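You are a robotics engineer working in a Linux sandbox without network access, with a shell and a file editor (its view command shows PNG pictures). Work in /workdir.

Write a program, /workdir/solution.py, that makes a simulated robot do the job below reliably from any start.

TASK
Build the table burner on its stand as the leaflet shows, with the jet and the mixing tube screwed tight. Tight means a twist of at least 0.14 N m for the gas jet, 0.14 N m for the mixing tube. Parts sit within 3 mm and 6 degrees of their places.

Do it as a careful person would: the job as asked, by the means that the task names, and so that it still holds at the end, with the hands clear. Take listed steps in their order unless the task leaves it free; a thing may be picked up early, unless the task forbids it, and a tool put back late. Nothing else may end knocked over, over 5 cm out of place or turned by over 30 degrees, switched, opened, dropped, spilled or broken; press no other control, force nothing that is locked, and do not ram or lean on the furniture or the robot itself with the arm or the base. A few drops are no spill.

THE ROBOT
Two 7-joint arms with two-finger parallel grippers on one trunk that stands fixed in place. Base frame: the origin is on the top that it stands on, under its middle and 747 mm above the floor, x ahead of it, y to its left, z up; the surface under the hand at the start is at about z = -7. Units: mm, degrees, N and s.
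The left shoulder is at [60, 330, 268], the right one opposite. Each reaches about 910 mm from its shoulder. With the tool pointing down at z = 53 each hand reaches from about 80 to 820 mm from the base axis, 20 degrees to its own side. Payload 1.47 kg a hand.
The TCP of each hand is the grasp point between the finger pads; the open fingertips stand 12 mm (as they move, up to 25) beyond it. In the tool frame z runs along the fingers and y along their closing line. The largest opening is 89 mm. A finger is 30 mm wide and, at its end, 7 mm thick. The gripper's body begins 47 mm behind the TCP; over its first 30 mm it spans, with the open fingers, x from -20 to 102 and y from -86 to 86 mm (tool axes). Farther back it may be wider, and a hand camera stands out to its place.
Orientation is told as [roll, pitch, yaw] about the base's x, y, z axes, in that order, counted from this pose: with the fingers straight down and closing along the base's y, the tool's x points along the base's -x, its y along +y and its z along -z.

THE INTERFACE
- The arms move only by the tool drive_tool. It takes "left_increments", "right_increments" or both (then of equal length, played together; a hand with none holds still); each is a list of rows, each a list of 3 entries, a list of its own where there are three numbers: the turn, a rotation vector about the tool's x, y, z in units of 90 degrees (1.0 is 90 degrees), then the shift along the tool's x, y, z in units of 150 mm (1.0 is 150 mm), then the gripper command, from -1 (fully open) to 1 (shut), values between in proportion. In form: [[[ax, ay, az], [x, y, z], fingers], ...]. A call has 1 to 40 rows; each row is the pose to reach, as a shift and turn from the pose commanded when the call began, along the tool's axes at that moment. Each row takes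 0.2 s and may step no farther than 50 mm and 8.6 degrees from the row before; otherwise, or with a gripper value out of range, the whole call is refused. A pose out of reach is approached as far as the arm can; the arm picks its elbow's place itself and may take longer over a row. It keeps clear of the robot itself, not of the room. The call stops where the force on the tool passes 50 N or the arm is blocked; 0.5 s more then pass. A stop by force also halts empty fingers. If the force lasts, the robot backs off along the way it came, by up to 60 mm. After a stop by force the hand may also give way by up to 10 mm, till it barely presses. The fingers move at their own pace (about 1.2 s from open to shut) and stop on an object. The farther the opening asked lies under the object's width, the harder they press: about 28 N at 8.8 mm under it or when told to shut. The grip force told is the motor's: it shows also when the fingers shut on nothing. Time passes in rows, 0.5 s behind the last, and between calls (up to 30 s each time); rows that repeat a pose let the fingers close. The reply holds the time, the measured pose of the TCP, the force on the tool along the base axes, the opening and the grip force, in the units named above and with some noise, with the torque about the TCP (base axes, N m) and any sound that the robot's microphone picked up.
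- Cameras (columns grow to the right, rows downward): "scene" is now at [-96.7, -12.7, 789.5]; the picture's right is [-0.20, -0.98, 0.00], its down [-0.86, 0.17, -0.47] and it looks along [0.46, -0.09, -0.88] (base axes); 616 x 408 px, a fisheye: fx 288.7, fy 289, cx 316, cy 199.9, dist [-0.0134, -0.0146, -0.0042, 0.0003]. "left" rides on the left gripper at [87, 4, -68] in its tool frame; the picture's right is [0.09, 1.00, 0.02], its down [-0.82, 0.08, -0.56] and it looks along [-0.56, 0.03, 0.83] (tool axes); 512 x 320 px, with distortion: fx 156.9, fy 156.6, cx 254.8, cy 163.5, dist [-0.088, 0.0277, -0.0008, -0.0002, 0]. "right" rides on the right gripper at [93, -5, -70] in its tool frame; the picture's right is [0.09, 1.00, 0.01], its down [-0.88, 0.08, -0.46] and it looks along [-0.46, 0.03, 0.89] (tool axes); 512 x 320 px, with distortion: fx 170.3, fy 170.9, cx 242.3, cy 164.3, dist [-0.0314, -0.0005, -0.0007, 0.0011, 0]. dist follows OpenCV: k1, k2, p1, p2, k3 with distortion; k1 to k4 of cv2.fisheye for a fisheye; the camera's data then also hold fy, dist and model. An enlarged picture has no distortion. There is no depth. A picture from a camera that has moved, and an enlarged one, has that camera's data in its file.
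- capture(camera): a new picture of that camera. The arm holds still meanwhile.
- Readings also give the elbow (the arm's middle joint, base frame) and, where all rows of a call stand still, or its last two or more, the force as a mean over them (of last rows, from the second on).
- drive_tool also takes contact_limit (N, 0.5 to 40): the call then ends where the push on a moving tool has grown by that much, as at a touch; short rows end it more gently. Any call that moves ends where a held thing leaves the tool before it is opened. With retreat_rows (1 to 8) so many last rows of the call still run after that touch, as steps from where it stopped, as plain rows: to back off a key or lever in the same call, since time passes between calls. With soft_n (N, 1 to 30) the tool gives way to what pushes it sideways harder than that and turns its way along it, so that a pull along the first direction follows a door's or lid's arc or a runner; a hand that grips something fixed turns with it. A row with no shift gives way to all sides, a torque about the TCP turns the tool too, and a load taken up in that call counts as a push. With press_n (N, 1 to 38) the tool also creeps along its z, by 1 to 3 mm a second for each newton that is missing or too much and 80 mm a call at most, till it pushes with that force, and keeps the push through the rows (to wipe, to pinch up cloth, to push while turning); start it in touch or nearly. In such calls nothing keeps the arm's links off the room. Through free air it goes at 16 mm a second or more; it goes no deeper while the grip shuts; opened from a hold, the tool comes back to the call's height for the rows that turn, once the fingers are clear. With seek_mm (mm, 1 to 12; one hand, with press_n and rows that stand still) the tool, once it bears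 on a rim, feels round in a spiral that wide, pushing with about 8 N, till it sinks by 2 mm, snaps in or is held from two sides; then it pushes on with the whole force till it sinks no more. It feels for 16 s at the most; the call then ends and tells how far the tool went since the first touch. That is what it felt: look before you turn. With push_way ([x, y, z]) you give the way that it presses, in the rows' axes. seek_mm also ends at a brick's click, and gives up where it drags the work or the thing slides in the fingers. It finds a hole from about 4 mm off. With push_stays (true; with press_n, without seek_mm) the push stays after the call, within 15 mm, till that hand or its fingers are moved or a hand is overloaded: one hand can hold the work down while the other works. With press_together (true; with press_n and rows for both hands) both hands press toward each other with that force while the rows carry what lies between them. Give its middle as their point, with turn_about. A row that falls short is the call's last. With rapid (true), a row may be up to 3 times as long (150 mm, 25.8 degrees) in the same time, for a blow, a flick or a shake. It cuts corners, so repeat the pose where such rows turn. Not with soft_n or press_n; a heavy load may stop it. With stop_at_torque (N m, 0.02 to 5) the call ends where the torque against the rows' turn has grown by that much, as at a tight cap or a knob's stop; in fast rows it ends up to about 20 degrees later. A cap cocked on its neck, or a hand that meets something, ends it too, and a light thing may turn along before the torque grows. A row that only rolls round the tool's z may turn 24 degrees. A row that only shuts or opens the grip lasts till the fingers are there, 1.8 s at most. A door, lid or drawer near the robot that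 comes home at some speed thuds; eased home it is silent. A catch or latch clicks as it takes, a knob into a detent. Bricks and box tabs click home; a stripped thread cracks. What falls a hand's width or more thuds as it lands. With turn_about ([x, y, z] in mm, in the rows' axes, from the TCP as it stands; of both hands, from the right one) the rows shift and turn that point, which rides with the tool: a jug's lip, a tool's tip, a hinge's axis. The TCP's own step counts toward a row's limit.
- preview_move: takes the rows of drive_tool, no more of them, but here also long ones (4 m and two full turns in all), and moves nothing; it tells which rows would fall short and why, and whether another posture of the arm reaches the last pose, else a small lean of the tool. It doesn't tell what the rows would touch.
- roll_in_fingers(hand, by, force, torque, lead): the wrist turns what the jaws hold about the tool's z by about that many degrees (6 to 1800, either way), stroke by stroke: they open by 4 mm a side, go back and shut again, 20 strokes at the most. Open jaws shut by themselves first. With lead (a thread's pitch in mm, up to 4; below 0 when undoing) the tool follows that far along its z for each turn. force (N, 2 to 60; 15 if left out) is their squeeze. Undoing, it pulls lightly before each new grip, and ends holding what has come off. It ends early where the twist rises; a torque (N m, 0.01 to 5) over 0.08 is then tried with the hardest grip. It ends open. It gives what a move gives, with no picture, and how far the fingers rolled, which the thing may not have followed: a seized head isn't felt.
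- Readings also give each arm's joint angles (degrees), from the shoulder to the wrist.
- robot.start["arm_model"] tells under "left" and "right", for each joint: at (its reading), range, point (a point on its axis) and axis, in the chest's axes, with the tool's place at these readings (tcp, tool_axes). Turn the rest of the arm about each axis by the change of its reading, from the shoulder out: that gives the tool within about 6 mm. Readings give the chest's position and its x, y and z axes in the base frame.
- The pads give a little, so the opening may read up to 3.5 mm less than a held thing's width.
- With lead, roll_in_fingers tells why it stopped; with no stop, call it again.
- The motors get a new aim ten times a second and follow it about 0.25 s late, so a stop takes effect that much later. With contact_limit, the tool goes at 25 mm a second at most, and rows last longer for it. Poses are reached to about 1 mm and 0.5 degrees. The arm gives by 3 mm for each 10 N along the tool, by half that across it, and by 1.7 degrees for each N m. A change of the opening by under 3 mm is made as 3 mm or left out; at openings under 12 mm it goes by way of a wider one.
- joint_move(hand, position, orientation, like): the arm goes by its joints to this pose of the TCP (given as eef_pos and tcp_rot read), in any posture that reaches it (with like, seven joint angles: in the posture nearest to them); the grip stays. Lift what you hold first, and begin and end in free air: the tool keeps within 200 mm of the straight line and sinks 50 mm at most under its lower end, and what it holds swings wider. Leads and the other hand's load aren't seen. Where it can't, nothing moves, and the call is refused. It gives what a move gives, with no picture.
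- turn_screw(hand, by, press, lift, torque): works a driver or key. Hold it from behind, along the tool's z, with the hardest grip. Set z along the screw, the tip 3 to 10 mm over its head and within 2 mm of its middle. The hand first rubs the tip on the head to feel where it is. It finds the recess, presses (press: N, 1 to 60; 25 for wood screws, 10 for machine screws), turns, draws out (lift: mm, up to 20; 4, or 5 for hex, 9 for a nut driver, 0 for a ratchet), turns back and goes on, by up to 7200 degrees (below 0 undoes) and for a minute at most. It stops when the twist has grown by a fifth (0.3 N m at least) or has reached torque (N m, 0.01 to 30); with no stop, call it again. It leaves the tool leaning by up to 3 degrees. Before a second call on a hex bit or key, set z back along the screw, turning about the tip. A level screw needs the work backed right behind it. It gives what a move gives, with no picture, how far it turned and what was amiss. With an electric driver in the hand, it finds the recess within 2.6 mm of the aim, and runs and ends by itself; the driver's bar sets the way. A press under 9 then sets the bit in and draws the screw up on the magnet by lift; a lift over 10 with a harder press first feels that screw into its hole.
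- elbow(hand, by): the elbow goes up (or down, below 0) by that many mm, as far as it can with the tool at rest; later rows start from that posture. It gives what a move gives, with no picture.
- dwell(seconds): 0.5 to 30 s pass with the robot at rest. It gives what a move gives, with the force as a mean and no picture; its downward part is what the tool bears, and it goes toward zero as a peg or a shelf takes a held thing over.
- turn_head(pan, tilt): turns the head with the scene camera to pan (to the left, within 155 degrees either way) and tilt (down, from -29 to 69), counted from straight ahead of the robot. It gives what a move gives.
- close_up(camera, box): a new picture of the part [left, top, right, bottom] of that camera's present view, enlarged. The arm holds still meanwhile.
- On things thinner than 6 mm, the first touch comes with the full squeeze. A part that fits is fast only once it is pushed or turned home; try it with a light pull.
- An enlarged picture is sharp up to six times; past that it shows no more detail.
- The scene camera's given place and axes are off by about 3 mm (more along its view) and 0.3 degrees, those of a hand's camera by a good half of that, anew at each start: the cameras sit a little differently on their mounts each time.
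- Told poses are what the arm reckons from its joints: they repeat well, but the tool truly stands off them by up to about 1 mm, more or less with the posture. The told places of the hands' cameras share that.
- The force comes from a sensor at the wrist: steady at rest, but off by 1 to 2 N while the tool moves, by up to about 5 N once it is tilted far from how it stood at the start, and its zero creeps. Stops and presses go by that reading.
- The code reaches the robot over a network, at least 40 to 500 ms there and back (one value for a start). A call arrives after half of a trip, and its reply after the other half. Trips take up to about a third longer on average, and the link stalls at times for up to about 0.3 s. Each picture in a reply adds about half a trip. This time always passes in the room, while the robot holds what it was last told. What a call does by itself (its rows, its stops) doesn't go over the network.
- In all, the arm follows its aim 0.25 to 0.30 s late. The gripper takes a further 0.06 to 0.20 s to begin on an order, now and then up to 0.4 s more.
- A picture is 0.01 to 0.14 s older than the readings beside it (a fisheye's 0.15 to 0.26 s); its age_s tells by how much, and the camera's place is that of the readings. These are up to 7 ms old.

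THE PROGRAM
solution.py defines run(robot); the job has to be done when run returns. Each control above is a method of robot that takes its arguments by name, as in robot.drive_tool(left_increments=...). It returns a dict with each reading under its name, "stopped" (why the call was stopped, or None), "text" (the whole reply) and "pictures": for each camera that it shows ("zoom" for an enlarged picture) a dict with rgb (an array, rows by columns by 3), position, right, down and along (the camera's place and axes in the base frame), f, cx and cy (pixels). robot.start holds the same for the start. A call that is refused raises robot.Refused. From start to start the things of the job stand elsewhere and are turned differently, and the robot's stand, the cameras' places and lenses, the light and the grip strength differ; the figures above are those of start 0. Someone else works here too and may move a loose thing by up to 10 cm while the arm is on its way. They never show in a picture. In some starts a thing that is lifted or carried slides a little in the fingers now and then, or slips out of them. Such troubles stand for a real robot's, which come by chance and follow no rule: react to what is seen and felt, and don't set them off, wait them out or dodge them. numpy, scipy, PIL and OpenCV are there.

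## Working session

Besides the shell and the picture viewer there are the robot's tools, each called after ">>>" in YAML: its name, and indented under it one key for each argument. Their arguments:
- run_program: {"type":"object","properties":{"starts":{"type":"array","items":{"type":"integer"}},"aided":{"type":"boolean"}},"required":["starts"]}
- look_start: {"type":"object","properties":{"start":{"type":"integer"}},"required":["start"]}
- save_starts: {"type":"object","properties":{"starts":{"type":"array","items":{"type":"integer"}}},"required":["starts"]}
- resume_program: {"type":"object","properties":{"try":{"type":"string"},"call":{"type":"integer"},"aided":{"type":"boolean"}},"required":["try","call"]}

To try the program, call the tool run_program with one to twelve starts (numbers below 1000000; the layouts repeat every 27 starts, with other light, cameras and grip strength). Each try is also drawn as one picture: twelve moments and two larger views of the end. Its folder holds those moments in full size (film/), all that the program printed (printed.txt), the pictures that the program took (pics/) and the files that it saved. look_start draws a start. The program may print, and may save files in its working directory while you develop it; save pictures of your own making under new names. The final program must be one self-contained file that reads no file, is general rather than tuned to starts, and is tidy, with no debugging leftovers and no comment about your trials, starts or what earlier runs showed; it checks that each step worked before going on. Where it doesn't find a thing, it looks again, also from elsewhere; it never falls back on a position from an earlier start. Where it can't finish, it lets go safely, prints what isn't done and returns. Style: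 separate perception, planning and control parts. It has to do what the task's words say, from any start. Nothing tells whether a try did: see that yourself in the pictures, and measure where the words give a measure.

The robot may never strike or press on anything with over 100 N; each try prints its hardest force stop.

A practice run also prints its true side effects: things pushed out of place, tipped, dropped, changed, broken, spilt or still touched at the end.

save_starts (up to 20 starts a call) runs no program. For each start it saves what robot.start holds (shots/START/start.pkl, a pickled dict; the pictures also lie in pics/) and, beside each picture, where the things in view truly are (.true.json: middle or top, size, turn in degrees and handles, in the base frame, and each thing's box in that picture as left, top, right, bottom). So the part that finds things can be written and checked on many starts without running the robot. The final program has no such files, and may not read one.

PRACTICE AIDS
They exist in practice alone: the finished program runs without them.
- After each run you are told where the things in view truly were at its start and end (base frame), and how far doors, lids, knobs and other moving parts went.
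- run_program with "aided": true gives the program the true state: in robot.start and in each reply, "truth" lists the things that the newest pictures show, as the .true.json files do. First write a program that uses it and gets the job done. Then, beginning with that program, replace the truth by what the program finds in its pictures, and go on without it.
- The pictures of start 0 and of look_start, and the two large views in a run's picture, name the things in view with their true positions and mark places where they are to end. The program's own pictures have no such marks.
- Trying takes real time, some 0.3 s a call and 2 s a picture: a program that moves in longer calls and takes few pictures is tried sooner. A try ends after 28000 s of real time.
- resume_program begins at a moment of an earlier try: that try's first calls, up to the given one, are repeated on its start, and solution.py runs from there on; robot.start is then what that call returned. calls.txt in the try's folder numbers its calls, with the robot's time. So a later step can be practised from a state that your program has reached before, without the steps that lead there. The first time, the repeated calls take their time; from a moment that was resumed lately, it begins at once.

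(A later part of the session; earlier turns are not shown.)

```bash
cd /workdir/dev/src; cat 40_planning.py
```

```text
# ----------------------------------------------------------------------------------------------
# Planning: grasps, places, postures and routes that keep the arm clear of everything.
# ----------------------------------------------------------------------------------------------

FULL_OPENING = 89.0
JAW_PLAY = 12.0             # how much wider than a part the jaws are as they come and go
PAD_HALF_WIDTH, PAD_LENGTH = 15.0, 38.0
PARK_POSTURE = (35, -50, -42, 128, -30, 95)


def fingertip_reach(opening):
    """How far the fingertips stand beyond the TCP; they swing on links as they shut."""
    return math.sqrt(55 ** 2 - (opening / 2 - 9) ** 2) - 30


def finger_points(opening, tip):
    """Points on the edges and faces of both fingers, in the tool frame."""
    section = [(thickness, back) for back in (0, 5) for thickness in (0, 7)]
    section += [(thickness, back) for back in (11, 20, 30, 40, 52) for thickness in (0, 15)]
    return np.array([(x, side * (opening / 2 + thickness), tip - back) for side in (-1, 1)
                     for x in np.linspace(-PAD_HALF_WIDTH, PAD_HALF_WIDTH, 5) for thickness, back in section])


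def hand_balls(opening, tip):
    """Balls (x, y, z, radius) that cover the hand, in the tool frame."""
    knuckles = [(x, side * (opening / 2 + out), z, 18) for side in (-1, 1) for x in (-6, 6)
                for out, z in ((12, -35), (26, -50), (26, -70), (12, -90))]
    palm = [(0, y, -76, 28) for y in (-25, 0, 25)]
    camera = [(x, 0, z, 27) for x, z in ((45, -76), (68, -70), (88, -64), (88, -84), (70, -110), (50, -130))]
    body = [(0, 0, z, 58) for z in (-125, -165, -205)]
    return np.r_[np.pad(finger_points(opening, tip), ((0, 0), (0, 1))), knuckles, palm, camera, body]


def solid_balls(solid, pose):
    """Balls that cover a held part."""
    rings = [(radius * math.cos(angle), radius * math.sin(angle), height)
             for share in (0, 0.33, 0.67) for radius, height in solid.corners + share * solid.sides
             for angle in np.radians(range(0, 360, 45))]
    return np.pad(pose.to_world(np.unique(np.round(np.array(rings) / 4) * 4, axis=0)), ((0, 0), (0, 1)))


def tool_for_look(mount, point, yaw, lean, distance):
    """The tool frame from which the hand camera sees the point past the fingers."""
    axes = Frame.along(point, -UP, -direction(yaw)).axes @ turn_about((0, 1, 0), lean)
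    return Frame(point - axes @ (mount.origin + distance * direction(180, 30)), axes)


def rolled(pose, step):
    """A standing pose in all its turns about its own axis."""
    return [pose.facing(direction(yaw)) for yaw in range(0, 360, step)]


class Chain:
    """The kinematics of one arm. All methods work on batches of postures."""
    WILLINGNESS = np.array([1, 1, 0.3, 1, 1, 1, 6])     # how readily each joint moves in a search
    MARGINS = np.array([12, 8, 12, 2, 12, 8, 18])       # kept from the ends of each joint's range

    def __init__(self, model, chest):
        self.zero = np.array(model["at"])
        self.low, self.high = np.array(model["range"]).T
        self.points = chest.to_world(np.array(model["point"] + [model["tcp"]]))
        self.axes = unit(model["axis"]) @ chest.axes.T
        self.tool_axes = chest.axes @ Rotation.from_matrix(np.array(model["tool_axes"]).T).as_matrix()
        self.shoulder = self.points[0]

    def forward(self, postures):
        """The joints' places with the TCP as the last, the joints' axes, and the tool's axes."""
        angles = np.radians(np.atleast_2d(postures) - self.zero)
        turn = np.tile(np.eye(3), (len(angles), 1, 1))
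        points, axes = [np.tile(self.shoulder, (len(angles), 1))], []
        for k, axis in enumerate(self.axes):
            axes.append(turn @ axis)
            cross, angle = np.cross(np.eye(3), axis), angles[:, k, None, None]
            turn = turn @ (np.eye(3) + np.sin(angle) * cross + (1 - np.cos(angle)) * (cross @ cross))
            points.append(points[-1] + turn @ (self.points[k + 1] - self.points[k]))
        return np.stack(points, 1), np.stack(axes, 1), turn @ self.tool_axes

    def tool(self, posture):
        points, _, axes = self.forward(posture)
        return Frame(points[0, -1], axes[0])

    def seeds(self, tool):
        """Postures to search from: facing the tool, with the elbow swung to various places."""
        x, y, _ = tool.at(-250) - self.shoulder
        facing = math.degrees(math.atan2(y, x)) * self.axes[0, 2]
        lean = np.interp(math.hypot(x, y), (150, 650), (-25, 50))
        return [(facing - 0.8 * swing, lean, swing, 145 - lean, 0, 45, 0) for swing in (0, -35, 35, -75, 75)]

    def solve(self, tools, seeds):
        """The posture for each tool frame that is found from its seed, and its strain; infinite where it fails."""
        origins, axes = np.array([tool.origin for tool in tools]), np.array([tool.axes for tool in tools])
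        postures = np.array(seeds, float)
        for _ in range(22):
            points, joint_axes, tool_axes = self.forward(postures)
            turns = Rotation.from_matrix(axes @ tool_axes.transpose(0, 2, 1)).as_rotvec()
            misses = np.c_[(origins - points[:, -1]) / 300, turns]
            effects = np.dstack([np.cross(joint_axes, points[:, -1:] - points[:, :-1]) / 300, joint_axes])
            willing = effects * self.WILLINGNESS[:, None] ** 2
            system = effects.transpose(0, 2, 1) @ willing + 0.002 * np.eye(6)
            steps = np.degrees(willing @ np.linalg.solve(system, misses[..., None]))[..., 0]
            steps[:, :6] /= np.maximum(abs(steps[:, :6]).max(1, keepdims=True) / 25, 1)
            postures[:, :6] = np.clip(postures + steps, self.low, self.high)[:, :6]
            postures[:, 6] = (postures[:, 6] + steps[:, 6] + 180) % 360 - 180
        room = np.minimum(postures - self.low, self.high - postures) - self.MARGINS
        agility = np.linalg.svd(effects, compute_uv=False)[:, -1]
        strain = np.exp(-np.maximum(room, 0) / 12).sum(1) + 0.15 / (agility + 1e-6)
        strain += (postures[:, 2] / 100) ** 2 + (postures[:, 4] / 130) ** 2
        good = (np.linalg.norm(misses, axis=1) < 0.004) & (room.min(1) > 0) & (agility > 0.08)
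        return postures, np.where(good, strain, np.inf)


class Room:
    """Distances to all that the arm must not touch."""
    FLOOR_GAIN = 5.0        # heights are known well, so a gap over the table or a board counts this many times
    SIDE_ROOM = 340.0       # how far the arms may go outward of their shoulders
    MAST_RADIUS, BASE_RADIUS, PLATE_SIDE = 90.0, 72.0, 160.0

    def __init__(self, bench, shoulders, without=()):
        self.bench, self.shoulders, self.things = bench, shoulders, bench.others(*without)

    def _furniture(self, points):
        """The leaflet, the wall that it leans on, and the bounds at the sides."""
        leaflet = self.bench.leaflet
        x, y, z = leaflet.frame.to_local(points).T
        slope = unit((-LEAFLET_HEIGHT, 0.9 * LEAFLET_DEPTH))
        yield np.max([slope[0] * (x + leaflet.depth / 2) + slope[1] * z, abs(y) - leaflet.width / 2,
                      z - LEAFLET_HEIGHT * leaflet.width], axis=0)
        corners = leaflet.frame.to_world(np.array([(leaflet.depth, side * leaflet.width, 0) for side in (-1, 1)]) / 2)
        yield np.max(corners[:, 0] - 0.15 * abs(points[:, 1:2] - corners[:, 1]), axis=1) - points[:, 0]
        yield abs(self.shoulders[0][1]) + self.SIDE_ROOM - abs(points[:, 1])

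    def _robot(self, points):
        """The camera mast, and the arms' columns on their plates."""
        yield np.linalg.norm(points[:, :2], axis=1) - self.MAST_RADIUS
        for shoulder in self.shoulders:
            offset = points - shoulder
            yield np.maximum(np.linalg.norm(offset[:, :2], axis=1), offset[:, 2]) - self.BASE_RADIUS
            yield np.maximum(abs(offset[:, :2]).max(1) - self.PLATE_SIDE / 2, self.FLOOR_GAIN * points[:, 2])

    def _floor(self, points, radii):
        over_table = points[:, 2] - radii - self.bench.table
        yield self.FLOOR_GAIN * over_table
        for board in self.bench.boards:
            over_board = over_table - BOARD_HEIGHT * self.bench.scale
            yield np.maximum(board.outside_by(points) - radii, self.FLOOR_GAIN * over_board)

    def gaps(self, centres, radii, far=60.0):
        """The least gap, up to far, for each line of balls."""
        points = centres.reshape(-1, 3)
        radii = np.broadcast_to(radii, centres.shape[:-1]).ravel()
        gaps = np.min([*self._furniture(points), *self._robot(points)], axis=0) - radii
        gaps = np.min([gaps, *self._floor(points, radii)], axis=0, initial=far)
        for solid, pose in self.things:
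            apart = np.linalg.norm(points - solid.middle(pose), axis=1) - solid.extent
            near = apart - radii < gaps
            gaps[near] = np.minimum(gaps[near], solid.distance(pose, points[near]) - radii[near])
        return gaps.reshape(len(centres), -1).min(1)

    def hand_gaps(self, tools, balls):
        return self.gaps(np.array([tool.to_world(balls[:, :3]) for tool in tools]), balls[:, 3])

    def arm_gaps(self, chain, postures, balls):
        """The least gap of arm and hand in each posture, counting the arm's own shoulder housing."""
        points, axes, tool_axes = chain.forward(postures)
        links = np.stack([points[:, 2], points[:, 6]] + [points[:, 3] + share * (points[:, 4] - points[:, 3])
                                                         for share in np.linspace(0, 1, 5)], 1)
        hand = points[:, -1:] + balls[:, :3] @ tool_axes.transpose(0, 2, 1)
        centres, radii = np.concatenate([links, hand], 1), np.r_[[62.0] * links.shape[1], balls[:, 3]]
        housing = chain.shoulder - 70 * axes[:, 1] * chain.axes[0, 2]
        own = np.min(np.linalg.norm(centres - housing[:, None], axis=2) - radii, axis=1) - self.BASE_RADIUS
        return np.minimum(self.gaps(centres, radii), own)


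@dataclass
class Grip:
    """How the jaws hold a part."""
    part: Part
    width: float
    in_hand: Frame          # the part's frame in the tool frame
    cost: float = 0.0
    for_fitting: bool = False


@dataclass
class Move:
    """Go by the joints to the entry, and from there in a straight line to the goal."""
    side: str
    posture: np.ndarray
    entry: Frame
    goal: Frame
    cost: float
    grip: Grip = None


def crowding(gaps):
    """What it costs to work with so little room."""
    return np.where(gaps > 0, 8 * np.exp(-np.maximum(gaps, 0) / 5) + np.exp(-np.maximum(gaps, 0) / 25), np.inf)


def grip_from_above(part, scale, band, offset=0):
    """The grip along the axis, which may lie off the pads' middle."""
    radius, low, _ = scale * np.array(band)
    foot = low + fingertip_reach(2 * radius)
    return Grip(part, 2 * radius, Frame.along((offset, 0, foot), -UP, (1, 0, 0)), 0.15 * abs(offset), True)


def slanted_grips(part, scale, slants):
    """Grips in which the axis crosses the pads at a slant, with a long enough line of contact."""
    solid, grips = Solid(part, scale), []
    for band, slant, offset, bite in itertools.product(part.bands, slants, (-7, 0, 7), (4, 8, 14, 22)):
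        radius, low, high = scale * np.array(band)
        tip, axis = fingertip_reach(2 * radius), -direction(0, slant)
        in_hand = Frame.along(np.array([offset, 0, tip - bite]) - axis * (low + high) / 2, axis, (0, 1, 0))
        x, _, z = in_hand.to_world(np.arange(low, high)[:, None] * UP).T
        contact = np.sum((abs(x) < PAD_HALF_WIDTH - 1) & (z < tip - 1) & (z > tip - PAD_LENGTH))
        balls = hand_balls(2 * radius, tip)
        if contact >= 7 and np.min(solid.distance(in_hand, balls[:, :3]) - balls[:, 3]) > -0.5:
            grips.append(Grip(part, 2 * radius, in_hand, 18 / contact + 2 / bite))
    return grips


class Planner:
    """Chooses moves from the bench as it is known and the postures in which the arms stand."""
    STAND_OFF, TRAVEL_GAP = 55.0, 22.0

    def __init__(self, bench, chains, postures):
        self.bench, self.chains, self.postures = bench, chains, postures

    def room(self, *without):
        return Room(self.bench, [chain.shoulder for chain in self.chains.values()], without)

    def _moves(self, side, entries, goals, costs, balls, room):
        """The moves that this arm can make, cheapest first, each with the index of its goal."""
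        chain = self.chains[side]
        options = [(k, seed) for k in np.argsort(costs)[:150] if np.isfinite(costs[k])
                   for seed in chain.seeds(goals[k])]
        if not options:
            return []
        indices, seeds = zip(*options)
        at_goal, goal_strain = chain.solve([goals[k] for k in indices], seeds)
        at_entry, entry_strain = chain.solve([entries[k] for k in indices], at_goal)
        totals = np.take(costs, indices) + np.maximum(goal_strain, entry_strain)
        totals += np.linalg.norm((at_entry - self.postures(side)) * (1, 1, 1, 1, 1, 1, 0.5), axis=1) / 200
        totals[abs(at_entry - at_goal).max(1) > 50] = np.inf
        alive = np.flatnonzero(np.isfinite(totals))
        if len(alive):
            totals[alive] += 0.5 * crowding(room.arm_gaps(chain, at_goal[alive], balls[balls[:, 3] > 0]))
            totals[alive] += 0.5 * crowding(room.arm_gaps(chain, at_entry[alive], balls))
        moves = {}
        for option in np.argsort(totals):
            k = indices[option]
            if np.isfinite(totals[option]) and k not in moves:
                moves[k] = Move(side, at_entry[option], entries[k], goals[k], totals[option])
        return list(moves.items())

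    def _visits(self, side, tools, balls, room):
        return dict(self._moves(side, tools, tools, crowding(room.hand_gaps(tools, balls) - 10), balls, room))

    def viewpoints(self, side, tools):
        """Ways to bring the open hand to any of the tool frames, best first."""
        balls = hand_balls(FULL_OPENING, fingertip_reach(FULL_OPENING))
        return list(self._visits(side, tools, balls, self.room()).values())

    def _grasps(self, part, options):
        """Moves for the (grip, frame of the part) options, cheapest first."""
        solid, room, found = self.bench.solid(part), self.room(part), []
        for width in {grip.width for grip, _ in options}:
            grips, frames = zip(*(option for option in options if option[0].width == width))
            tip = fingertip_reach(width)
            balls = hand_balls(width + JAW_PLAY, tip)
            goals = [frame @ grip.in_hand.inverse() for grip, frame in zip(grips, frames)]
            overlaps = [tip - solid.middle(grip.in_hand)[2] + solid.depth_under_middle(grip.in_hand.axis)
                        for grip in grips]
            entries = [goal.shifted(-goal.axis * (overlap + self.STAND_OFF)) for goal, overlap in zip(goals, overlaps)]
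            gaps = np.min([room.hand_gaps([goal.shifted(share * (entry.origin - goal.origin))
                                           for goal, entry in zip(goals, entries)], balls)
                           for share in (0, 0.3, 0.65)], axis=0)
            costs = crowding(gaps) + [grip.cost + 4 * abs(goal.axes[2, 1]) for grip, goal in zip(grips, goals)]
            for side in self.chains:
                found += [replace(move, grip=grips[k]) for k, move in
                          self._moves(side, entries, goals, costs, balls, room)]
        return sorted(found, key=lambda move: move.cost)

    def _grasp_options(self, part):
        """The pairs of a grip and a frame of the part in which the hand comes from somewhere above."""
        pose, scale = self.bench.poses[part], self.bench.scale
        tilt = angle_between(pose.axis, UP)
        if is_standing(pose):
            frames, leans = rolled(pose, 15), (12, 25, 45)
        else:
            ends = [pose] + [self.bench.solid(part).reversed(pose)] * part.reversible
            level = np.cross(UP, pose.axis)
            frames = [end.facing(turn_about(end.axis, flip + roll) @ level)
                      for end in ends for flip in (0, 180) for roll in (-15, 0, 15)]
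            leans = (-25, -12, 0, 12, 24, 35, 45, 55, 63)
        grips = slanted_grips(part, scale, [sign * (tilt - lean) for lean in leans for sign in (-1, 1)])
        return [(grip, frame) for grip, frame in itertools.product(grips, frames)
                if (frame.axes @ grip.in_hand.axes[2])[2] < -0.35]

    def grasps(self, part):
        """Ways to take the part, best first: so that it can be fitted, or else put down better."""
        pose, plans = self.bench.poses[part], []
        if angle_between(pose.axis, UP) < 12:
            grips = [grip_from_above(part, self.bench.scale, part.bands[0], offset) for offset in (0, -7, 7)]
            plans = self._grasps(part, list(itertools.product(grips, rolled(pose, 10))))
        if plans and plans[0].cost < 6:
            return plans
        sequels = {}
        for move in self._grasps(part, self._grasp_options(part)):
            if len(plans) > 8 and move.cost + 2.5 > min(plan.cost for plan in plans):
                break
            kind = (move.side, move.grip.width, *np.round(move.grip.in_hand.axis, 2))
            if kind not in sequels:
                sequels[kind] = self._sequel(move.side, move.grip)
            cost, for_fitting = sequels[kind]
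            if np.isfinite(cost):
                plans.append(replace(move, cost=move.cost + cost, grip=replace(move.grip, for_fitting=for_fitting)))
        return sorted(plans, key=lambda plan: plan.cost)

    def _sequel(self, side, grip):
        """What it costs to go on from a slanted grip, and whether the part is then fitted at once."""
        if not grip.part.threaded and angle_between(grip.in_hand.axis, -UP) < 30:
            fittings = self.fittings(side, grip)
            if fittings:
                return fittings[0].cost, True
        return min((1 + move.cost for move in self.set_downs(side, grip)), default=np.inf), False

    def _screwing_grip(self, part):
        return grip_from_above(part, self.bench.scale, max(part.bands))

    def screw_holds(self, part):
        """Ways to bring the jaws round the widest wall of a part that stands on its thread."""
        upright = Frame(np.r_[self.bench.middle(part.host)[:2], self.bench.poses[part].origin[2]])
        return self._grasps(part, [(self._screwing_grip(part), frame) for frame in rolled(upright, 10)])

    def in_the_sweep(self, part):
        """The loose parts that the hand would brush while it screws this one."""
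        bench, grip = self.bench, self._screwing_grip(part)
        balls = hand_balls(grip.width + JAW_PLAY, fingertip_reach(grip.width))
        swept = np.array([(frame @ grip.in_hand.inverse()).to_world(balls[:, :3])
                          for frame in rolled(Frame(bench.seat(part)), 10)])
        later = [other for other in BUILD_ORDER[BUILD_ORDER.index(part) + 1:] if other in bench.poses]
        return [other for other in later
                if np.min(bench.solid(other).distance(bench.poses[other], swept) - balls[:, 3]) < 5]

    def _placings(self, side, grip, frames, rise, margin):
        """Moves that bring the held part down to the frames, by their index and cheapest first."""
        room = self.room(grip.part)
        balls = hand_balls(grip.width + JAW_PLAY, fingertip_reach(grip.width))
        goals = [frame @ grip.in_hand.inverse() for frame in frames]
        entries = [goal.shifted(rise * UP) for goal in goals]
        gaps = np.minimum(room.hand_gaps(goals, balls),
                          room.hand_gaps([goal.shifted(-self.STAND_OFF * goal.axis) for goal in goals], balls))
        return dict(self._moves(side, entries, goals, crowding(gaps - margin), balls, room))

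    def _free_spots(self, part, side):
        """Level places with room all round, within easy reach of the arm."""
        bench = self.bench
        spots = grid_around(np.array([330.0, 0, 0]), 450, 15)
        spots = spots[spots[:, 0] > 170]
        spots[:, 2] = bench.ground(spots)
        reach = np.linalg.norm((spots - self.chains[side].shoulder)[:, :2], axis=1)
        costs = 0.2 * abs(reach - 380) - self.room(part).gaps((spots + 25 * UP)[:, None], 0, far=100)
        costs[np.linalg.norm(spots - bench.poses[STAND].origin, axis=1) < 165] += 100
        for board in bench.boards:
            costs[abs(board.outside_by(spots)) < 45] += 100
        chosen = []
        for _ in range(4):
            chosen.append(spots[np.argmin(costs)])
            costs[np.linalg.norm(spots - chosen[-1], axis=1) < 60] += 100
        return chosen

    def set_downs(self, side, grip):
        """Ways to stand the held part on a free spot, or else to leave it so that it is easy to stand up."""
        part, solid = grip.part, self.bench.solid(grip.part)
        places = list(itertools.product(self._free_spots(part, side), range(0, 360, 20)))
        upright = [Frame.along(spot, UP, direction(yaw)) for spot, yaw in places]
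        if angle_between(grip.in_hand.axis, UP) < 30:
            return list(self._placings(side, grip, [solid.reversed(frame) for frame in upright], 45, 0).values())
        moves = list(self._placings(side, grip, upright, 45, 2).values())
        if moves and moves[0].cost < 5:
            return moves
        tilt, lying = part.tilts[0], []
        level = grip.in_hand.facing((0, 1, 0) if grip.in_hand.axis[0] < 0 else (0, -1, 0))
        for spot, yaw in places:
            axis = direction(yaw, tilt)
            lying.append(solid.centred(spot + solid.depth_under_middle(axis) * UP, axis).facing(direction(yaw + 90)))
        next_tools = [Frame.along(solid.middle(frame) + 15 * UP, -direction(yaw, tilt - 45), UP)
                      for frame, (_, yaw) in zip(lying, places)]
        next_moves = self._visits(side, next_tools, hand_balls(2 * solid.radius + JAW_PLAY, 0), self.room(part))
        moves += [replace(move, cost=move.cost + next_moves[k].cost + 1.5) for k, move in
                  self._placings(side, replace(grip, in_hand=level), lying, 45, 2).items() if k in next_moves]
        return sorted(moves, key=lambda move: move.cost)

    def fittings(self, side, grip, toward=None):
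        """Ways to lower the held part onto its seat; with toward, so that one of its holes faces that way."""
        seat = Frame(self.bench.seat(grip.part))
        frames = rolled(seat, 10) if toward is None else [seat.facing(turn_about(UP, 90 * k) @ toward) for k in range(4)]
        return list(self._placings(side, grip, frames, self.bench.burner_top() + 25 - seat.origin[2], -8).values())

    def way_out(self, tool, balls, way, *without):
        """The nearest pose along that way in which the hand is well clear, or else the clearest."""
        tools = [tool.shifted(distance * way) for distance in range(50, 140, 20)]
        return tools[np.argmax(np.minimum(self.room(*without).hand_gaps(tools, balls), self.TRAVEL_GAP + 8))]

    def _passable(self, chain, start, goal, balls, room, least):
        steps = np.linspace(start, goal, math.ceil(abs(goal - start).max() / 2.5) + 2)
        tcps = chain.forward(steps)[0][:, -1]
        detour = np.linalg.norm(tcps - np.linspace(tcps[0], tcps[-1], len(tcps)), axis=1).max()
        if detour > 150 or tcps[:, 2].min() < min(tcps[0, 2], tcps[-1, 2]) - 30:
            return False
        gaps = room.arm_gaps(chain, steps, balls)
        from_ends = np.minimum(gaps[0] + 2 * np.arange(len(gaps)), gaps[-1] + 2 * np.arange(len(gaps))[::-1])
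        return bool(np.all(gaps >= np.minimum(from_ends - 6, least)))

    def route(self, side, goal, balls, *without):
        """Postures that lead to the goal in joint moves, with up to two stopovers."""
        chain, room, start = self.chains[side], self.room(*without), self.postures(side)
        ends = [start, goal, (start + goal) / 2]
        shifts = np.array([(0, 0, 70), (0, 0, 160), (0, 0, 260), (-80, 0, 110), (120, 0, 110)])
        raised = [(chain.tool(end).shifted(shift), end) for end in ends
                  for shift in (*shifts, -70 * chain.tool(end).axis)]
        stopovers = list(chain.solve(*zip(*raised))[0])
        stopovers += [np.r_[swing, PARK_POSTURE[1:], end[6]] for swing in (35, 70) for end in ends]
        stopovers = list(itertools.compress(stopovers, room.arm_gaps(chain, stopovers, balls) > self.TRAVEL_GAP))
        nodes = [start, goal] + stopovers
        paths = [(0, *via, 1) for count in range(3) for via in itertools.permutations(range(2, len(nodes)), count)]
        paths.sort(key=lambda path: sum(20 + np.linalg.norm(nodes[a] - nodes[b]) for a, b in zip(path, path[1:])))
        passable = functools.cache(lambda a, b, least: self._passable(chain, nodes[a], nodes[b], balls, room, least))
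        for least, path in itertools.product((self.TRAVEL_GAP, 6), paths):
            if all(passable(a, b, least) for a, b in zip(path, path[1:])):
                return [nodes[k] for k in path[1:]]
        raise NoWay(f"the {side} arm has no clear way")
```

```bash
cd /workdir/dev/src; cat 60_job.py; cat ../debug.py
```

```text
# ----------------------------------------------------------------------------------------------
# The job: where to look, and what to do in which order.
# ----------------------------------------------------------------------------------------------

class Lookout:
    """Aims the cameras and keeps the bench up to date."""
    SEARCH_ORDER = (GALLERY, TUBE, RING, SHUTTER, MANTLE, HEAD, JET, PEG, CHIMNEY)
    HEAD_POSES = ((0, 62), (0, 55), (8, 68), (-8, 58))
    CALIBRATION_LOOKS = ((0, 0, 260), (90, -22, 180), (160, 22, 170), (200, -18, 190), (270, 10, 165))
    SWEEP_SPOTS = ((300, 0), (330, 260), (330, -260), (330, 500), (330, -500), (170, 150), (170, -150),
                   (150, 520), (150, -520), (500, 330), (500, -330))
    LEAST_SCORE = 0.4

    def __init__(self, robot, bench, motion):
        self.robot, self.bench, self.motion = robot, bench, motion
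        self.scene_camera, self.scene_frame = Camera(robot, "scene"), None
        self.head_poses = itertools.cycle(self.HEAD_POSES)
        self.has_bearings = False

    def _overview(self):
        self.motion.park()
        return stitch([self.scene_camera.enlarge(self.scene_frame, np.array([330.0, y, 0]), 275)
                       for y in (360, 0, -360)])

    def get_bearings(self):
        """Finds the leaflet and the stand, and measures the parts' scale and the cameras' errors on the stand."""
        bench, (pan, tilt) = self.bench, next(self.head_poses)
        self.robot.turn_head(pan=pan, tilt=tilt)
        self.scene_frame = camera_frame(self.robot.capture(camera="scene")["pictures"]["scene"])
        picture = self._overview()
        survey = Survey(View(picture), bench)
        bench.leaflet = survey.leaflet()
        if not bench.leaflet:
            raise Setback("the leaflet is not to be seen")
        sightings = {}
        for bench.scale in np.arange(0.92, 1.1, 0.025):
            sightings[bench.scale] = best_of(survey.sightings(STAND, (0,)))
        bench.scale = max(sightings, key=lambda scale: sightings[scale].score)
        bench.poses = {STAND: sightings[bench.scale].pose}
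        self.survey(picture)

        seen = self.scene_frame.to_local(bench.middle(STAND))
        middle = self._calibrate_hands()
        stand = bench.solid(STAND).centred(middle, UP)
        bench.table, bench.poses = stand.origin[2], {STAND: stand}
        turn, _ = Rotation.align_vectors(self.scene_frame.to_local(middle), seen)
        self.scene_camera.correction = Frame(np.zeros(3), turn.as_matrix())
        self.survey(picture)
        self.has_bearings = True

    def _calibrate_hands(self):
        bench, looks = self.bench, []
        solid, middle = bench.solid(STAND), bench.middle(STAND)
        for number, arm in enumerate(self.motion.arms.values()):
            for yaw, lean, distance in self.CALIBRATION_LOOKS:
                yaws = [(yaw + more) * (1 - 2 * number) for more in (0, -20, 20)]
                with contextlib.suppress(NoWay):
                    self._aim([arm], middle, yaws, [lean], distance)
                    view = arm.look(middle, solid.radius + 12)
                    sighting = locate(view, solid, bench.poses[STAND], (18, 15, 0), (20, 20, 0.3))
                    if sighting.score > self.LEAST_SCORE:
                        sight = view.camera.to_local(solid.middle(sighting.pose)) / bench.scale
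                        looks.append((number, view.camera, sight))
            if sum(look[0] == number for look in looks) < 3:
                raise Setback(f"the {arm.side} hand's camera has too few views of the stand")
        middle, scale, corrections, miss = calibrate(looks)
        if miss > 1.5:
            raise Setback("the views of the stand do not agree")
        bench.scale = scale
        for arm, correction in zip(self.motion.arms.values(), corrections):
            arm.camera.correction = correction
        return middle

    def _aim(self, arms, point, yaws, leans, distance):
        """Brings the camera of one of the arms to bear on a point; returns that arm."""
        moves = [move for arm in arms for move in self.motion.planner.viewpoints(
            arm.side, [tool_for_look(arm.mount, point, yaw, lean, distance) for yaw in yaws for lean in leans])]
        return self.motion.enter(sorted(moves, key=lambda move: move.cost), "get a view")[0]

    def _aim_free_hand(self, point, distance):
        arms = [arm for arm in self.motion.arms.values() if not arm.grip]
        return self._aim(arms, point, range(0, 360, 30), (0,), distance)

    def survey(self, picture=None):
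        """Finds everything on the table with the scene camera."""
        bench = self.bench
        survey = Survey(View(picture or self._overview(), self.scene_camera.correction), bench)
        bench.leaflet = survey.leaflet() or bench.leaflet
        bench.boards = max(survey.boards(), bench.boards, key=len)
        stand = survey.find(STAND)
        if stand.score < survey.LEAST:
            raise Setback("the stand is not to be seen")
        bench.move_stand(stand.pose.origin)
        known = [STAND, *filter(bench.is_placed, BUILD_ORDER), *bench.built]
        for part in known:
            survey.account_for(part, bench.poses[part])
        known += [arm.grip.part for arm in self.motion.arms.values() if arm.grip]
        for part in self.SEARCH_ORDER:
            if part not in known:
                sighting = survey.find(part)
                if sighting.score > survey.LEAST:
                    bench.poses[part] = sighting.pose
                    survey.account_for(part, sighting.pose)

    def search(self, part):
        """Goes over the table with the hand cameras, for a part that the scene camera does not show."""
        bench, found = self.bench, [Sighting(None, self.LEAST_SCORE)]
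        for x, y in self.SWEEP_SPOTS:
            spot = np.array([x, y, bench.table])
            with contextlib.suppress(NoWay):
                survey = Survey(self._aim_free_hand(spot, 400).look(spot, 150), bench)
                for other, pose in bench.poses.items():
                    if other is not part:
                        survey.account_for(other, pose)
                found += survey.sightings(part, (0,)) + survey.sightings(part, part.tilts)
            if best_of(found).score > 0.6:
                break
        if best_of(found).pose is None:
            raise Setback(f"the {part.name} is nowhere to be seen")
        bench.poses[part] = best_of(found).pose

    def _screens(self, arm, part):
        """The things that may hide some of a part from the hand's camera."""
        bench = self.bench
        screens = [(bench.solid(other), bench.poses[other]) for other in bench.built if other is not part]
        if arm.grip and arm.grip.part is not part:
            screens.append((bench.solid(arm.grip.part), arm.tool @ arm.grip.in_hand))
        return screens

    def inspect(self, arm, part, reach):
        """Measures a loose part, whichever way up it lies; tells whether it is there."""
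        bench = self.bench
        solid, guess = bench.solid(part), bench.poses[part]
        view = arm.look(bench.middle(part), solid.extent + reach)
        sighting = locate(view, solid, guess, (reach, 10, 0 if is_standing(guess) else 12), (10, 10, 4),
                          self._screens(arm, part))
        other = locate_any_way_up(view, solid, {0, *part.tilts}, guess, reach)
        if 0.85 * other.score > sighting.score:
            sighting = other
        if sighting.score < self.LEAST_SCORE:
            return False
        pose = orient_by_holes(view, solid, sighting.pose) if part.holes else sighting.pose
        if abs(pose.axis[2]) > math.cos(math.radians(2)):
            pose = solid.centred(solid.middle(pose), UP * np.sign(pose.axis[2]))
        bench.poses[part] = pose.facing(guess.axes[:, 0])
        return True

    def inspect_grip(self, arm):
        """Measures how the held part lies in the jaws."""
        part = arm.grip.part
        solid, guess = self.bench.solid(part), arm.tool @ arm.grip.in_hand
        view = arm.look(solid.middle(guess), solid.extent + 6)
        sighting = locate(view, solid, guess, (8, 5, 12), (3, 3, 3))
        if not arm.holds() or sighting.score < self.LEAST_SCORE:
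            raise Setback(f"the {part.name} is not in the jaws as it was")
        pose = orient_by_holes(view, solid, sighting.pose) if part.holes else sighting.pose
        arm.grip = replace(arm.grip, in_hand=arm.tool.inverse() @ pose)

    def inspect_seat(self, arm, part):
        """Measures a part at its seat on the burner; tells whether it is there."""
        bench = self.bench
        solid, guess = bench.solid(part), Frame(bench.seat(part))
        view = arm.look(solid.middle(guess), solid.extent + 6)
        sighting = locate(view, solid, guess, (6, 5, 0), (3, 3, 2), self._screens(arm, part))
        if sighting.score < self.LEAST_SCORE:
            return False
        bench.poses[part] = orient_by_holes(view, solid, sighting.pose) if part.holes else sighting.pose
        return True

    def inspect_mouth(self, arm):
        """Measures where the held part has to enter its host."""
        bench, part = self.bench, arm.grip.part
        solid, guess = bench.solid(part.host), Frame(bench.seat(part.host))
        view = arm.look(solid.middle(guess), solid.extent + 6)
        sighting = locate(view, solid, guess, (6, 0, 0), (3, 0.3, 0.5), self._screens(arm, part.host))
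        if sighting.score < self.LEAST_SCORE or abs(sighting.pose.origin[2] - guess.origin[2]) > 3:
            raise Setback(f"the {part.host.name} is not in its place")
        return np.r_[sighting.pose.at(solid.length)[:2], bench.mouth(part)[2]]

    def review_burner(self):
        """Looks at the burner with a free hand, to learn where it stands and how far it is built."""
        bench = self.bench
        solid, guess = bench.solid(STAND), bench.poses[STAND]
        arm = self._aim_free_hand(np.r_[guess.origin[:2], bench.burner_top() - 30], 240)
        stand = locate(arm.look(bench.middle(STAND), solid.radius + 12), solid, guess, (12, 0, 0), (10, 0.1, 0.1),
                       self._screens(arm, STAND))
        if stand.score < self.LEAST_SCORE:
            raise Setback("the stand is not where it was")
        bench.move_stand(stand.pose.origin)
        for part in reversed(BUILD_ORDER[:len(bench.built) + 1]):
            if self.inspect_seat(arm, part) and bench.is_placed(part):
                return
            if part in bench.built:
                bench.built.remove(part)
                del bench.poses[part]


class Job:
    """Builds the parts in, one after the other, and starts a step anew after a setback."""
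    SQUEEZE = 7.0           # how far under a part's width the jaws are asked to go
    TORQUE = 0.2            # N m
    PATIENCE = 8            # setbacks allowed for each step

    def __init__(self, robot):
        self.bench = Bench()
        self.motion = Motion(robot, self.bench)
        self.planner = self.motion.planner
        self.lookout = Lookout(robot, self.bench, self.motion)
        self.misses = 0

    def reach_for(self, part):
        """Brings the open jaws round a loose part; returns the arm and the grip that it will have."""
        bench, solid = self.bench, self.bench.solid(part)
        for _ in range(4):
            arm, move = self.motion.enter(self.planner.grasps(part), f"get at the {part.name}")
            planned = bench.poses[part]
            if not self.lookout.inspect(arm, part, 14):
                self.misses += 1
                raise Setback(f"the {part.name} is not where it was seen")
            if planned.distance_to(bench.poses[part]) < 2.5 and planned.angle_to(bench.poses[part]) < 3:
                break
        else:
            raise Setback(f"the {part.name} does not keep still")
        self.misses = 0
        goal, planned = bench.poses[part] @ planned.inverse() @ move.goal, bench.poses[part]
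        arm.asked_opening = move.grip.width + JAW_PLAY
        arm.glide(goal.shifted(-goal.axis * (move.entry.distance_to(move.goal) - 40)), 7)
        if not self.lookout.inspect(arm, part, 6) or planned.distance_to(bench.poses[part]) > 4:
            raise Setback(f"the {part.name} has moved")
        goal = goal.shifted(bench.middle(part) - solid.middle(planned))
        arm.feel(goal, 4, 4)
        if arm.tool.distance_to(goal) > 3:
            raise Setback(f"something is in the way to the {part.name}")
        return arm, replace(move.grip, in_hand=arm.tool.inverse() @ goal @ move.grip.in_hand)

    def take(self, part):
        arm, grip = self.reach_for(part)
        arm.grip = grip
        arm.set_opening(grip.width - self.SQUEEZE)
        if not (arm.holds() and -3.5 < arm.opening - grip.width < 2):
            self.motion.release(arm)
            raise Setback(f"the jaws missed the {part.name}")
        del self.bench.poses[part]
        self.motion.withdraw(arm)
        return arm

    def put_down(self, arm):
        part, solid = arm.grip.part, self.bench.solid(arm.grip.part)
        _, move = self.motion.enter(self.planner.set_downs(arm.side, arm.grip), f"put the {part.name} down")
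        planned = move.goal @ arm.grip.in_hand
        with contextlib.suppress(Setback):
            self.lookout.inspect_grip(arm)
        goal = self._carrying(arm, planned.origin, planned.axis)
        arm.feel(goal.shifted(5 * UP), 4, 4)
        arm.feel(goal.shifted(-6 * UP), 3, 0.8)
        self.bench.poses[part] = solid.centred(solid.middle(arm.tool @ arm.grip.in_hand), planned.axis)
        self.motion.release(arm)

    @staticmethod
    def _carrying(arm, foot, axis):
        """The tool frame, nearest to the present one, that gives the held part this foot and axis."""
        now = arm.tool @ arm.grip.in_hand
        if angle_between(now.axis, axis) > 20:
            raise Setback(f"the {arm.grip.part.name} lies askew in the jaws")
        return Frame.along(foot, axis, now.axes[:, 0]) @ arm.grip.in_hand.inverse()

    def fit_in(self, arm):
        """Lowers the held part onto its seat, or onto the start of its thread, and lets go."""
        bench, part = self.bench, arm.grip.part
        purpose = f"bring the {part.name} over the stand"
        self.motion.enter(self.planner.fittings(arm.side, arm.grip), purpose)
        if part.holes and part.host.holes:
            self.lookout.inspect_grip(arm)
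            self.motion.enter(self.planner.fittings(arm.side, arm.grip, bench.poses[part.host].axes[:, 0]), purpose)
        self._line_up(arm, 12)
        if not any(self._lower(arm) for _ in range(3)):
            raise Setback(f"the {part.name} does not go in")
        bench.poses[part] = arm.tool @ arm.grip.in_hand
        self.motion.release(arm)
        if not (self.lookout.inspect_seat(arm, part) and bench.is_placed(part)):
            raise Setback(f"the {part.name} does not sit right")

    def _line_up(self, arm, gap):
        self.lookout.inspect_grip(arm)
        goal = self._carrying(arm, self.lookout.inspect_mouth(arm) + gap * UP, UP)
        arm.glide(goal, 8)
        return goal

    def _lower(self, arm):
        """Feels the held part down. Tells whether it got as deep as it should, and lifts it again if not."""
        part = arm.grip.part
        above = self._line_up(arm, 4)
        depth = self.bench.mouth(part)[2] - self.bench.seat(part)[2]
        home = above.shifted(-(depth + 4) * UP)
        for force in (3, 5):
            arm.feel(home.shifted(-4 * UP), force, 1)
            if not arm.holds():
                raise Setback(f"the {part.name} has left the jaws")
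            if arm.tool.origin[2] - home.origin[2] < (depth - 2 if part.threaded else 2.5):
                return True
        arm.glide(above.shifted(8 * UP), 8)
        return False

    def tighten(self, part):
        """Screws a part that stands on its thread until the twist rises, and sees that it is then home."""
        arm, move = self.motion.enter(self.planner.screw_holds(part), f"get at the {part.name}")
        arm.asked_opening = move.grip.width + JAW_PLAY
        arm.glide(move.entry.shifted(-40 * UP), 7)
        if not (self.lookout.inspect_seat(arm, part) and self.bench.is_placed(part)):
            raise Setback(f"the {part.name} is not on its thread")
        arm.feel(move.goal, 4, 4)
        if arm.tool.distance_to(move.goal) > 3:
            raise Setback(f"something is in the way to the {part.name}")
        tight = any(arm.screw(angle, self.TORQUE) for angle in (720, 540, 360))
        self.motion.withdraw(arm)
        seated = self.lookout.inspect_seat(arm, part) and self.bench.is_seated(part)
        if not (tight and seated):
            raise Setback(f"the {part.name} is not {'home' if tight else 'tight'}")

    def build_in(self, part):
        bench = self.bench
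        self.lookout.survey()
        if part.threaded:
            for other in self.planner.in_the_sweep(part):
                self.put_down(self.take(other))
        if not bench.is_placed(part):
            if part not in bench.poses or self.misses >= 2:
                self.lookout.search(part)
            for _ in range(5):
                arm = self.take(part)
                if arm.grip.for_fitting:
                    break
                self.put_down(arm)
            else:
                raise Setback(f"the {part.name} will not stand")
            self.fit_in(arm)
        if part.threaded:
            self.tighten(part)
        bench.built.append(part)

    def come_clear(self):
        """Takes both hands out of the work, with whatever they still hold."""
        for arm in self.motion.arms.values():
            arm.settle(1)
            with contextlib.suppress(Setback):
                if arm.grip and not arm.holds():
                    self.motion.release(arm)
                elif arm.tool.origin[2] < self.bench.table + 280:
                    self.motion.withdraw(arm)

    def recover(self):
        """Learns how things stand after a setback, and frees the hands."""
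        self.come_clear()
        if self.lookout.has_bearings:
            self.lookout.survey()
            for arm in self.motion.arms.values():
                if arm.grip:
                    self.put_down(arm)
            self.lookout.review_burner()

    def finish(self):
        """Leaves both hands empty and clear, and tells how far the job got."""
        for arm in self.motion.arms.values():
            if arm.grip:
                with contextlib.suppress(Setback):
                    self.put_down(arm)
            if arm.grip:
                with contextlib.suppress(Setback):
                    arm.feel(arm.tool.shifted((self.bench.table - arm.tool.origin[2]) * UP), 4, 4)
                    self.motion.release(arm)
        for arm in self.motion.arms.values():
            with contextlib.suppress(Setback):
                self.motion.park(arm)
        left = [part.name for part in BUILD_ORDER if part not in self.bench.built]
        print(f"Not done: {', '.join(left)}." if left else "The burner is built.")

    def run(self):
        setbacks, shaken = collections.Counter(), False
        while len(self.bench.built) < len(BUILD_ORDER):
            try:
                if shaken:
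                    self.recover()
                shaken = False
                if not self.lookout.has_bearings:
                    self.lookout.get_bearings()
                self.build_in(BUILD_ORDER[len(self.bench.built)])
            except Setback as setback:
                print(f"Setback: {setback}.")
                shaken = True
                setbacks[len(self.bench.built)] += 1
                if setbacks[len(self.bench.built)] > self.PATIENCE:
                    self.come_clear()
                    break
        self.finish()


def run(robot):
    Job(robot).run()


# ======== development logging (not part of the final program) ========
import pickle, time, traceback, builtins, sys
np.set_printoptions(precision=2, suppress=True, linewidth=200)
_LOG = []; _REC = []; _T = {}; _NOW = [0]
def _log(*a):
    line = f"[{_NOW[0]:4.0f}] " + " ".join(str(x) for x in a); _LOG.append(line)
    with open('log.txt', 'a') as f: f.write(line + '\n')
def print(*a):
    _log('P', *a)
    if not str(a[0]).startswith('  '): builtins.print('[%.0f]' % _NOW[0], *a)
class _Spy:
    def __init__(s, r):
        s._r = r; s.start = r.start; s.Refused = r.Refused
        for t in r.start.get('truth', []): _T[t['name']] = t
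    def __getattr__(s, name):
        f = getattr(s._r, name)
        def call(**k):
            try: r = f(**k)
            except s._r.Refused as e:
                _log('  REFUSED', name, e); raise
            _NOW[0] = r.get('time', _NOW[0])
            side = k.get('hand') or ('left' if 'left_increments' in k else 'right' if 'right_increments' in k else None)
            if name == 'preview_move':
                if 'short' in r['text']: _log('  PREVIEW', r['text'][:200])
            elif side:
                extra = r['text'].split('head pan')[1].split('\n', 1)[1:] if 'head pan' in r['text'] else r['text']
                opts = {a: b for a, b in k.items() if a not in ('hand', 'position', 'orientation', 'like') and 'incr' not in a}
                _log('  .', name[:5], side[0], opts or '', r[side + '_eef_pos'], r[side + '_tcp_rot'], 'F', r[side + '_ft_force'], 'w', r[side + '_grip_width'], r[side + '_grasp_force'],
                     ('q %s dq %.0f' % (np.round(r[side + '_joint angles']).astype(int), abs(np.array(r[side + '_joint angles']) - k['like']).max())) if 'like' in k else '', *[e.replace('\n', ' | ').replace('the force on the tool changed by as much as was asked', 'TOUCH').replace('; the commanded pose is now the measured one', '')[:220] for e in extra])
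            for t in r.get('truth', []):
                o = _T.setdefault(t['name'], t)
                if 'board' not in t['name'] and (np.linalg.norm(np.subtract(o['centre'], t['centre'])) > 0.5 or abs(o['tilt'] - t['tilt']) > 0.5): _log('  T', t['name'], t['centre'], 'tilt', t['tilt']); _T[t['name']] = t
            return r
        return call
def _wrap(owner, name, after):
    f = getattr(owner, name) if owner else globals()[name]
    def g(*a, **k):
        t = time.process_time(); r = f(*a, **k); after(r, time.process_time() - t, *a, **k); return r
    if owner: setattr(owner, name, g)
    else: globals()[name] = g
def _ax(a): return 'az %.0f tilt %.1f' % (math.degrees(math.atan2(a[1], a[0])), angle_between(a, UP))
def _init(r, t, self, part, scale): self.name = part.name; self.scale = scale
_wrap(Solid, '__init__', _init)
def _vinit(r, t, self, picture, correction=None): self.picture = picture
_wrap(View, '__init__', _vinit)
def _loc(r, t, view, solid, guess, reach, slack, screens=()):
    who = sys._getframe(2).f_code.co_name
    _log(f' LOC{len(_REC)}', who, solid.name, 'score %.2f' % r.score, 'foot', r.pose.origin, 'd', solid.middle(r.pose) - solid.middle(guess), _ax(r.pose.axis), 'dang %.1f' % angle_between(guess.axis, r.pose.axis))
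    _REC.append(dict(who=who, pic=dict(view.picture, rgb=np.uint8(view.rgb)), cam=(view.camera.origin, view.camera.axes), part=solid.name, scale=solid.scale, guess=(guess.origin, guess.axes), pose=(r.pose.origin, r.pose.axes), score=r.score, reach=reach, slack=slack,
                     screens=[(s.name, p.origin, p.axes) for s, p in screens], tools={s: (a.tool.origin, a.tool.axes, a.opening) for s, a in _JOB[0].motion.arms.items()}))
_wrap(None, 'locate', _loc)
_wrap(None, 'calibrate', lambda r, t, *a: _log(' CAL', r[0], 'scale %.4f' % r[1], *[c.origin for c in r[2]], 'miss %.2f' % r[3]))
_wrap(None, 'locate_any_way_up', lambda r, t, *a: _log(' ANY %.2f' % r.score, r.pose.origin, _ax(r.pose.axis)))
_wrap(None, 'find_holes', lambda r, t, *a: _log(' HOLES %.2f' % r.score, _ax(r.pose.axes[:, 0])))
def _find(r, t, self, part, *a, **k):
    if r.pose is not self.bench.poses.get(part) or r.score < .42: _log(' FIND', part.name, r.pose.origin, _ax(r.pose.axis), '%.2f %.1fs' % (r.score, t))
_wrap(Survey, 'find', _find)
def _gr(r, t, self, part, *a, **k):
    m = r[0] if r else None
    _log(' GRASPS', part.name, len(r), '%.1fs' % t, m and f'{m.side} cost {m.cost:.1f} w {m.grip.width:.1f} slant {angle_between(m.grip.in_hand.axis, -UP):.0f} lean {angle_between(m.goal.axis, -UP):.0f} camup {m.goal.axes[2, 0]:.1f} fit {m.grip.for_fitting} {m.grip.in_hand.origin}')
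_wrap(Planner, 'grasps', _gr)
_wrap(Lookout, 'inspect_grip', lambda r, t, self, arm: _log(' INHAND', arm.grip.in_hand.origin, arm.grip.in_hand.axis * 57.3))
_JOB = []
_wrap(Job, '__init__', lambda r, t, self, *a: _JOB.append(self))
_run = run
def run(robot):
    t = time.time()
    try: _run(_Spy(robot))
    except Exception: _log(traceback.format_exc()); builtins.print(traceback.format_exc()[-700:])
    builtins.print('real %.0f s, cpu %.0f s, sim %.0f s' % (time.time() - t, time.process_time(), _NOW[0]))
    pickle.dump(_REC, open('rec.pkl', 'wb'))
```

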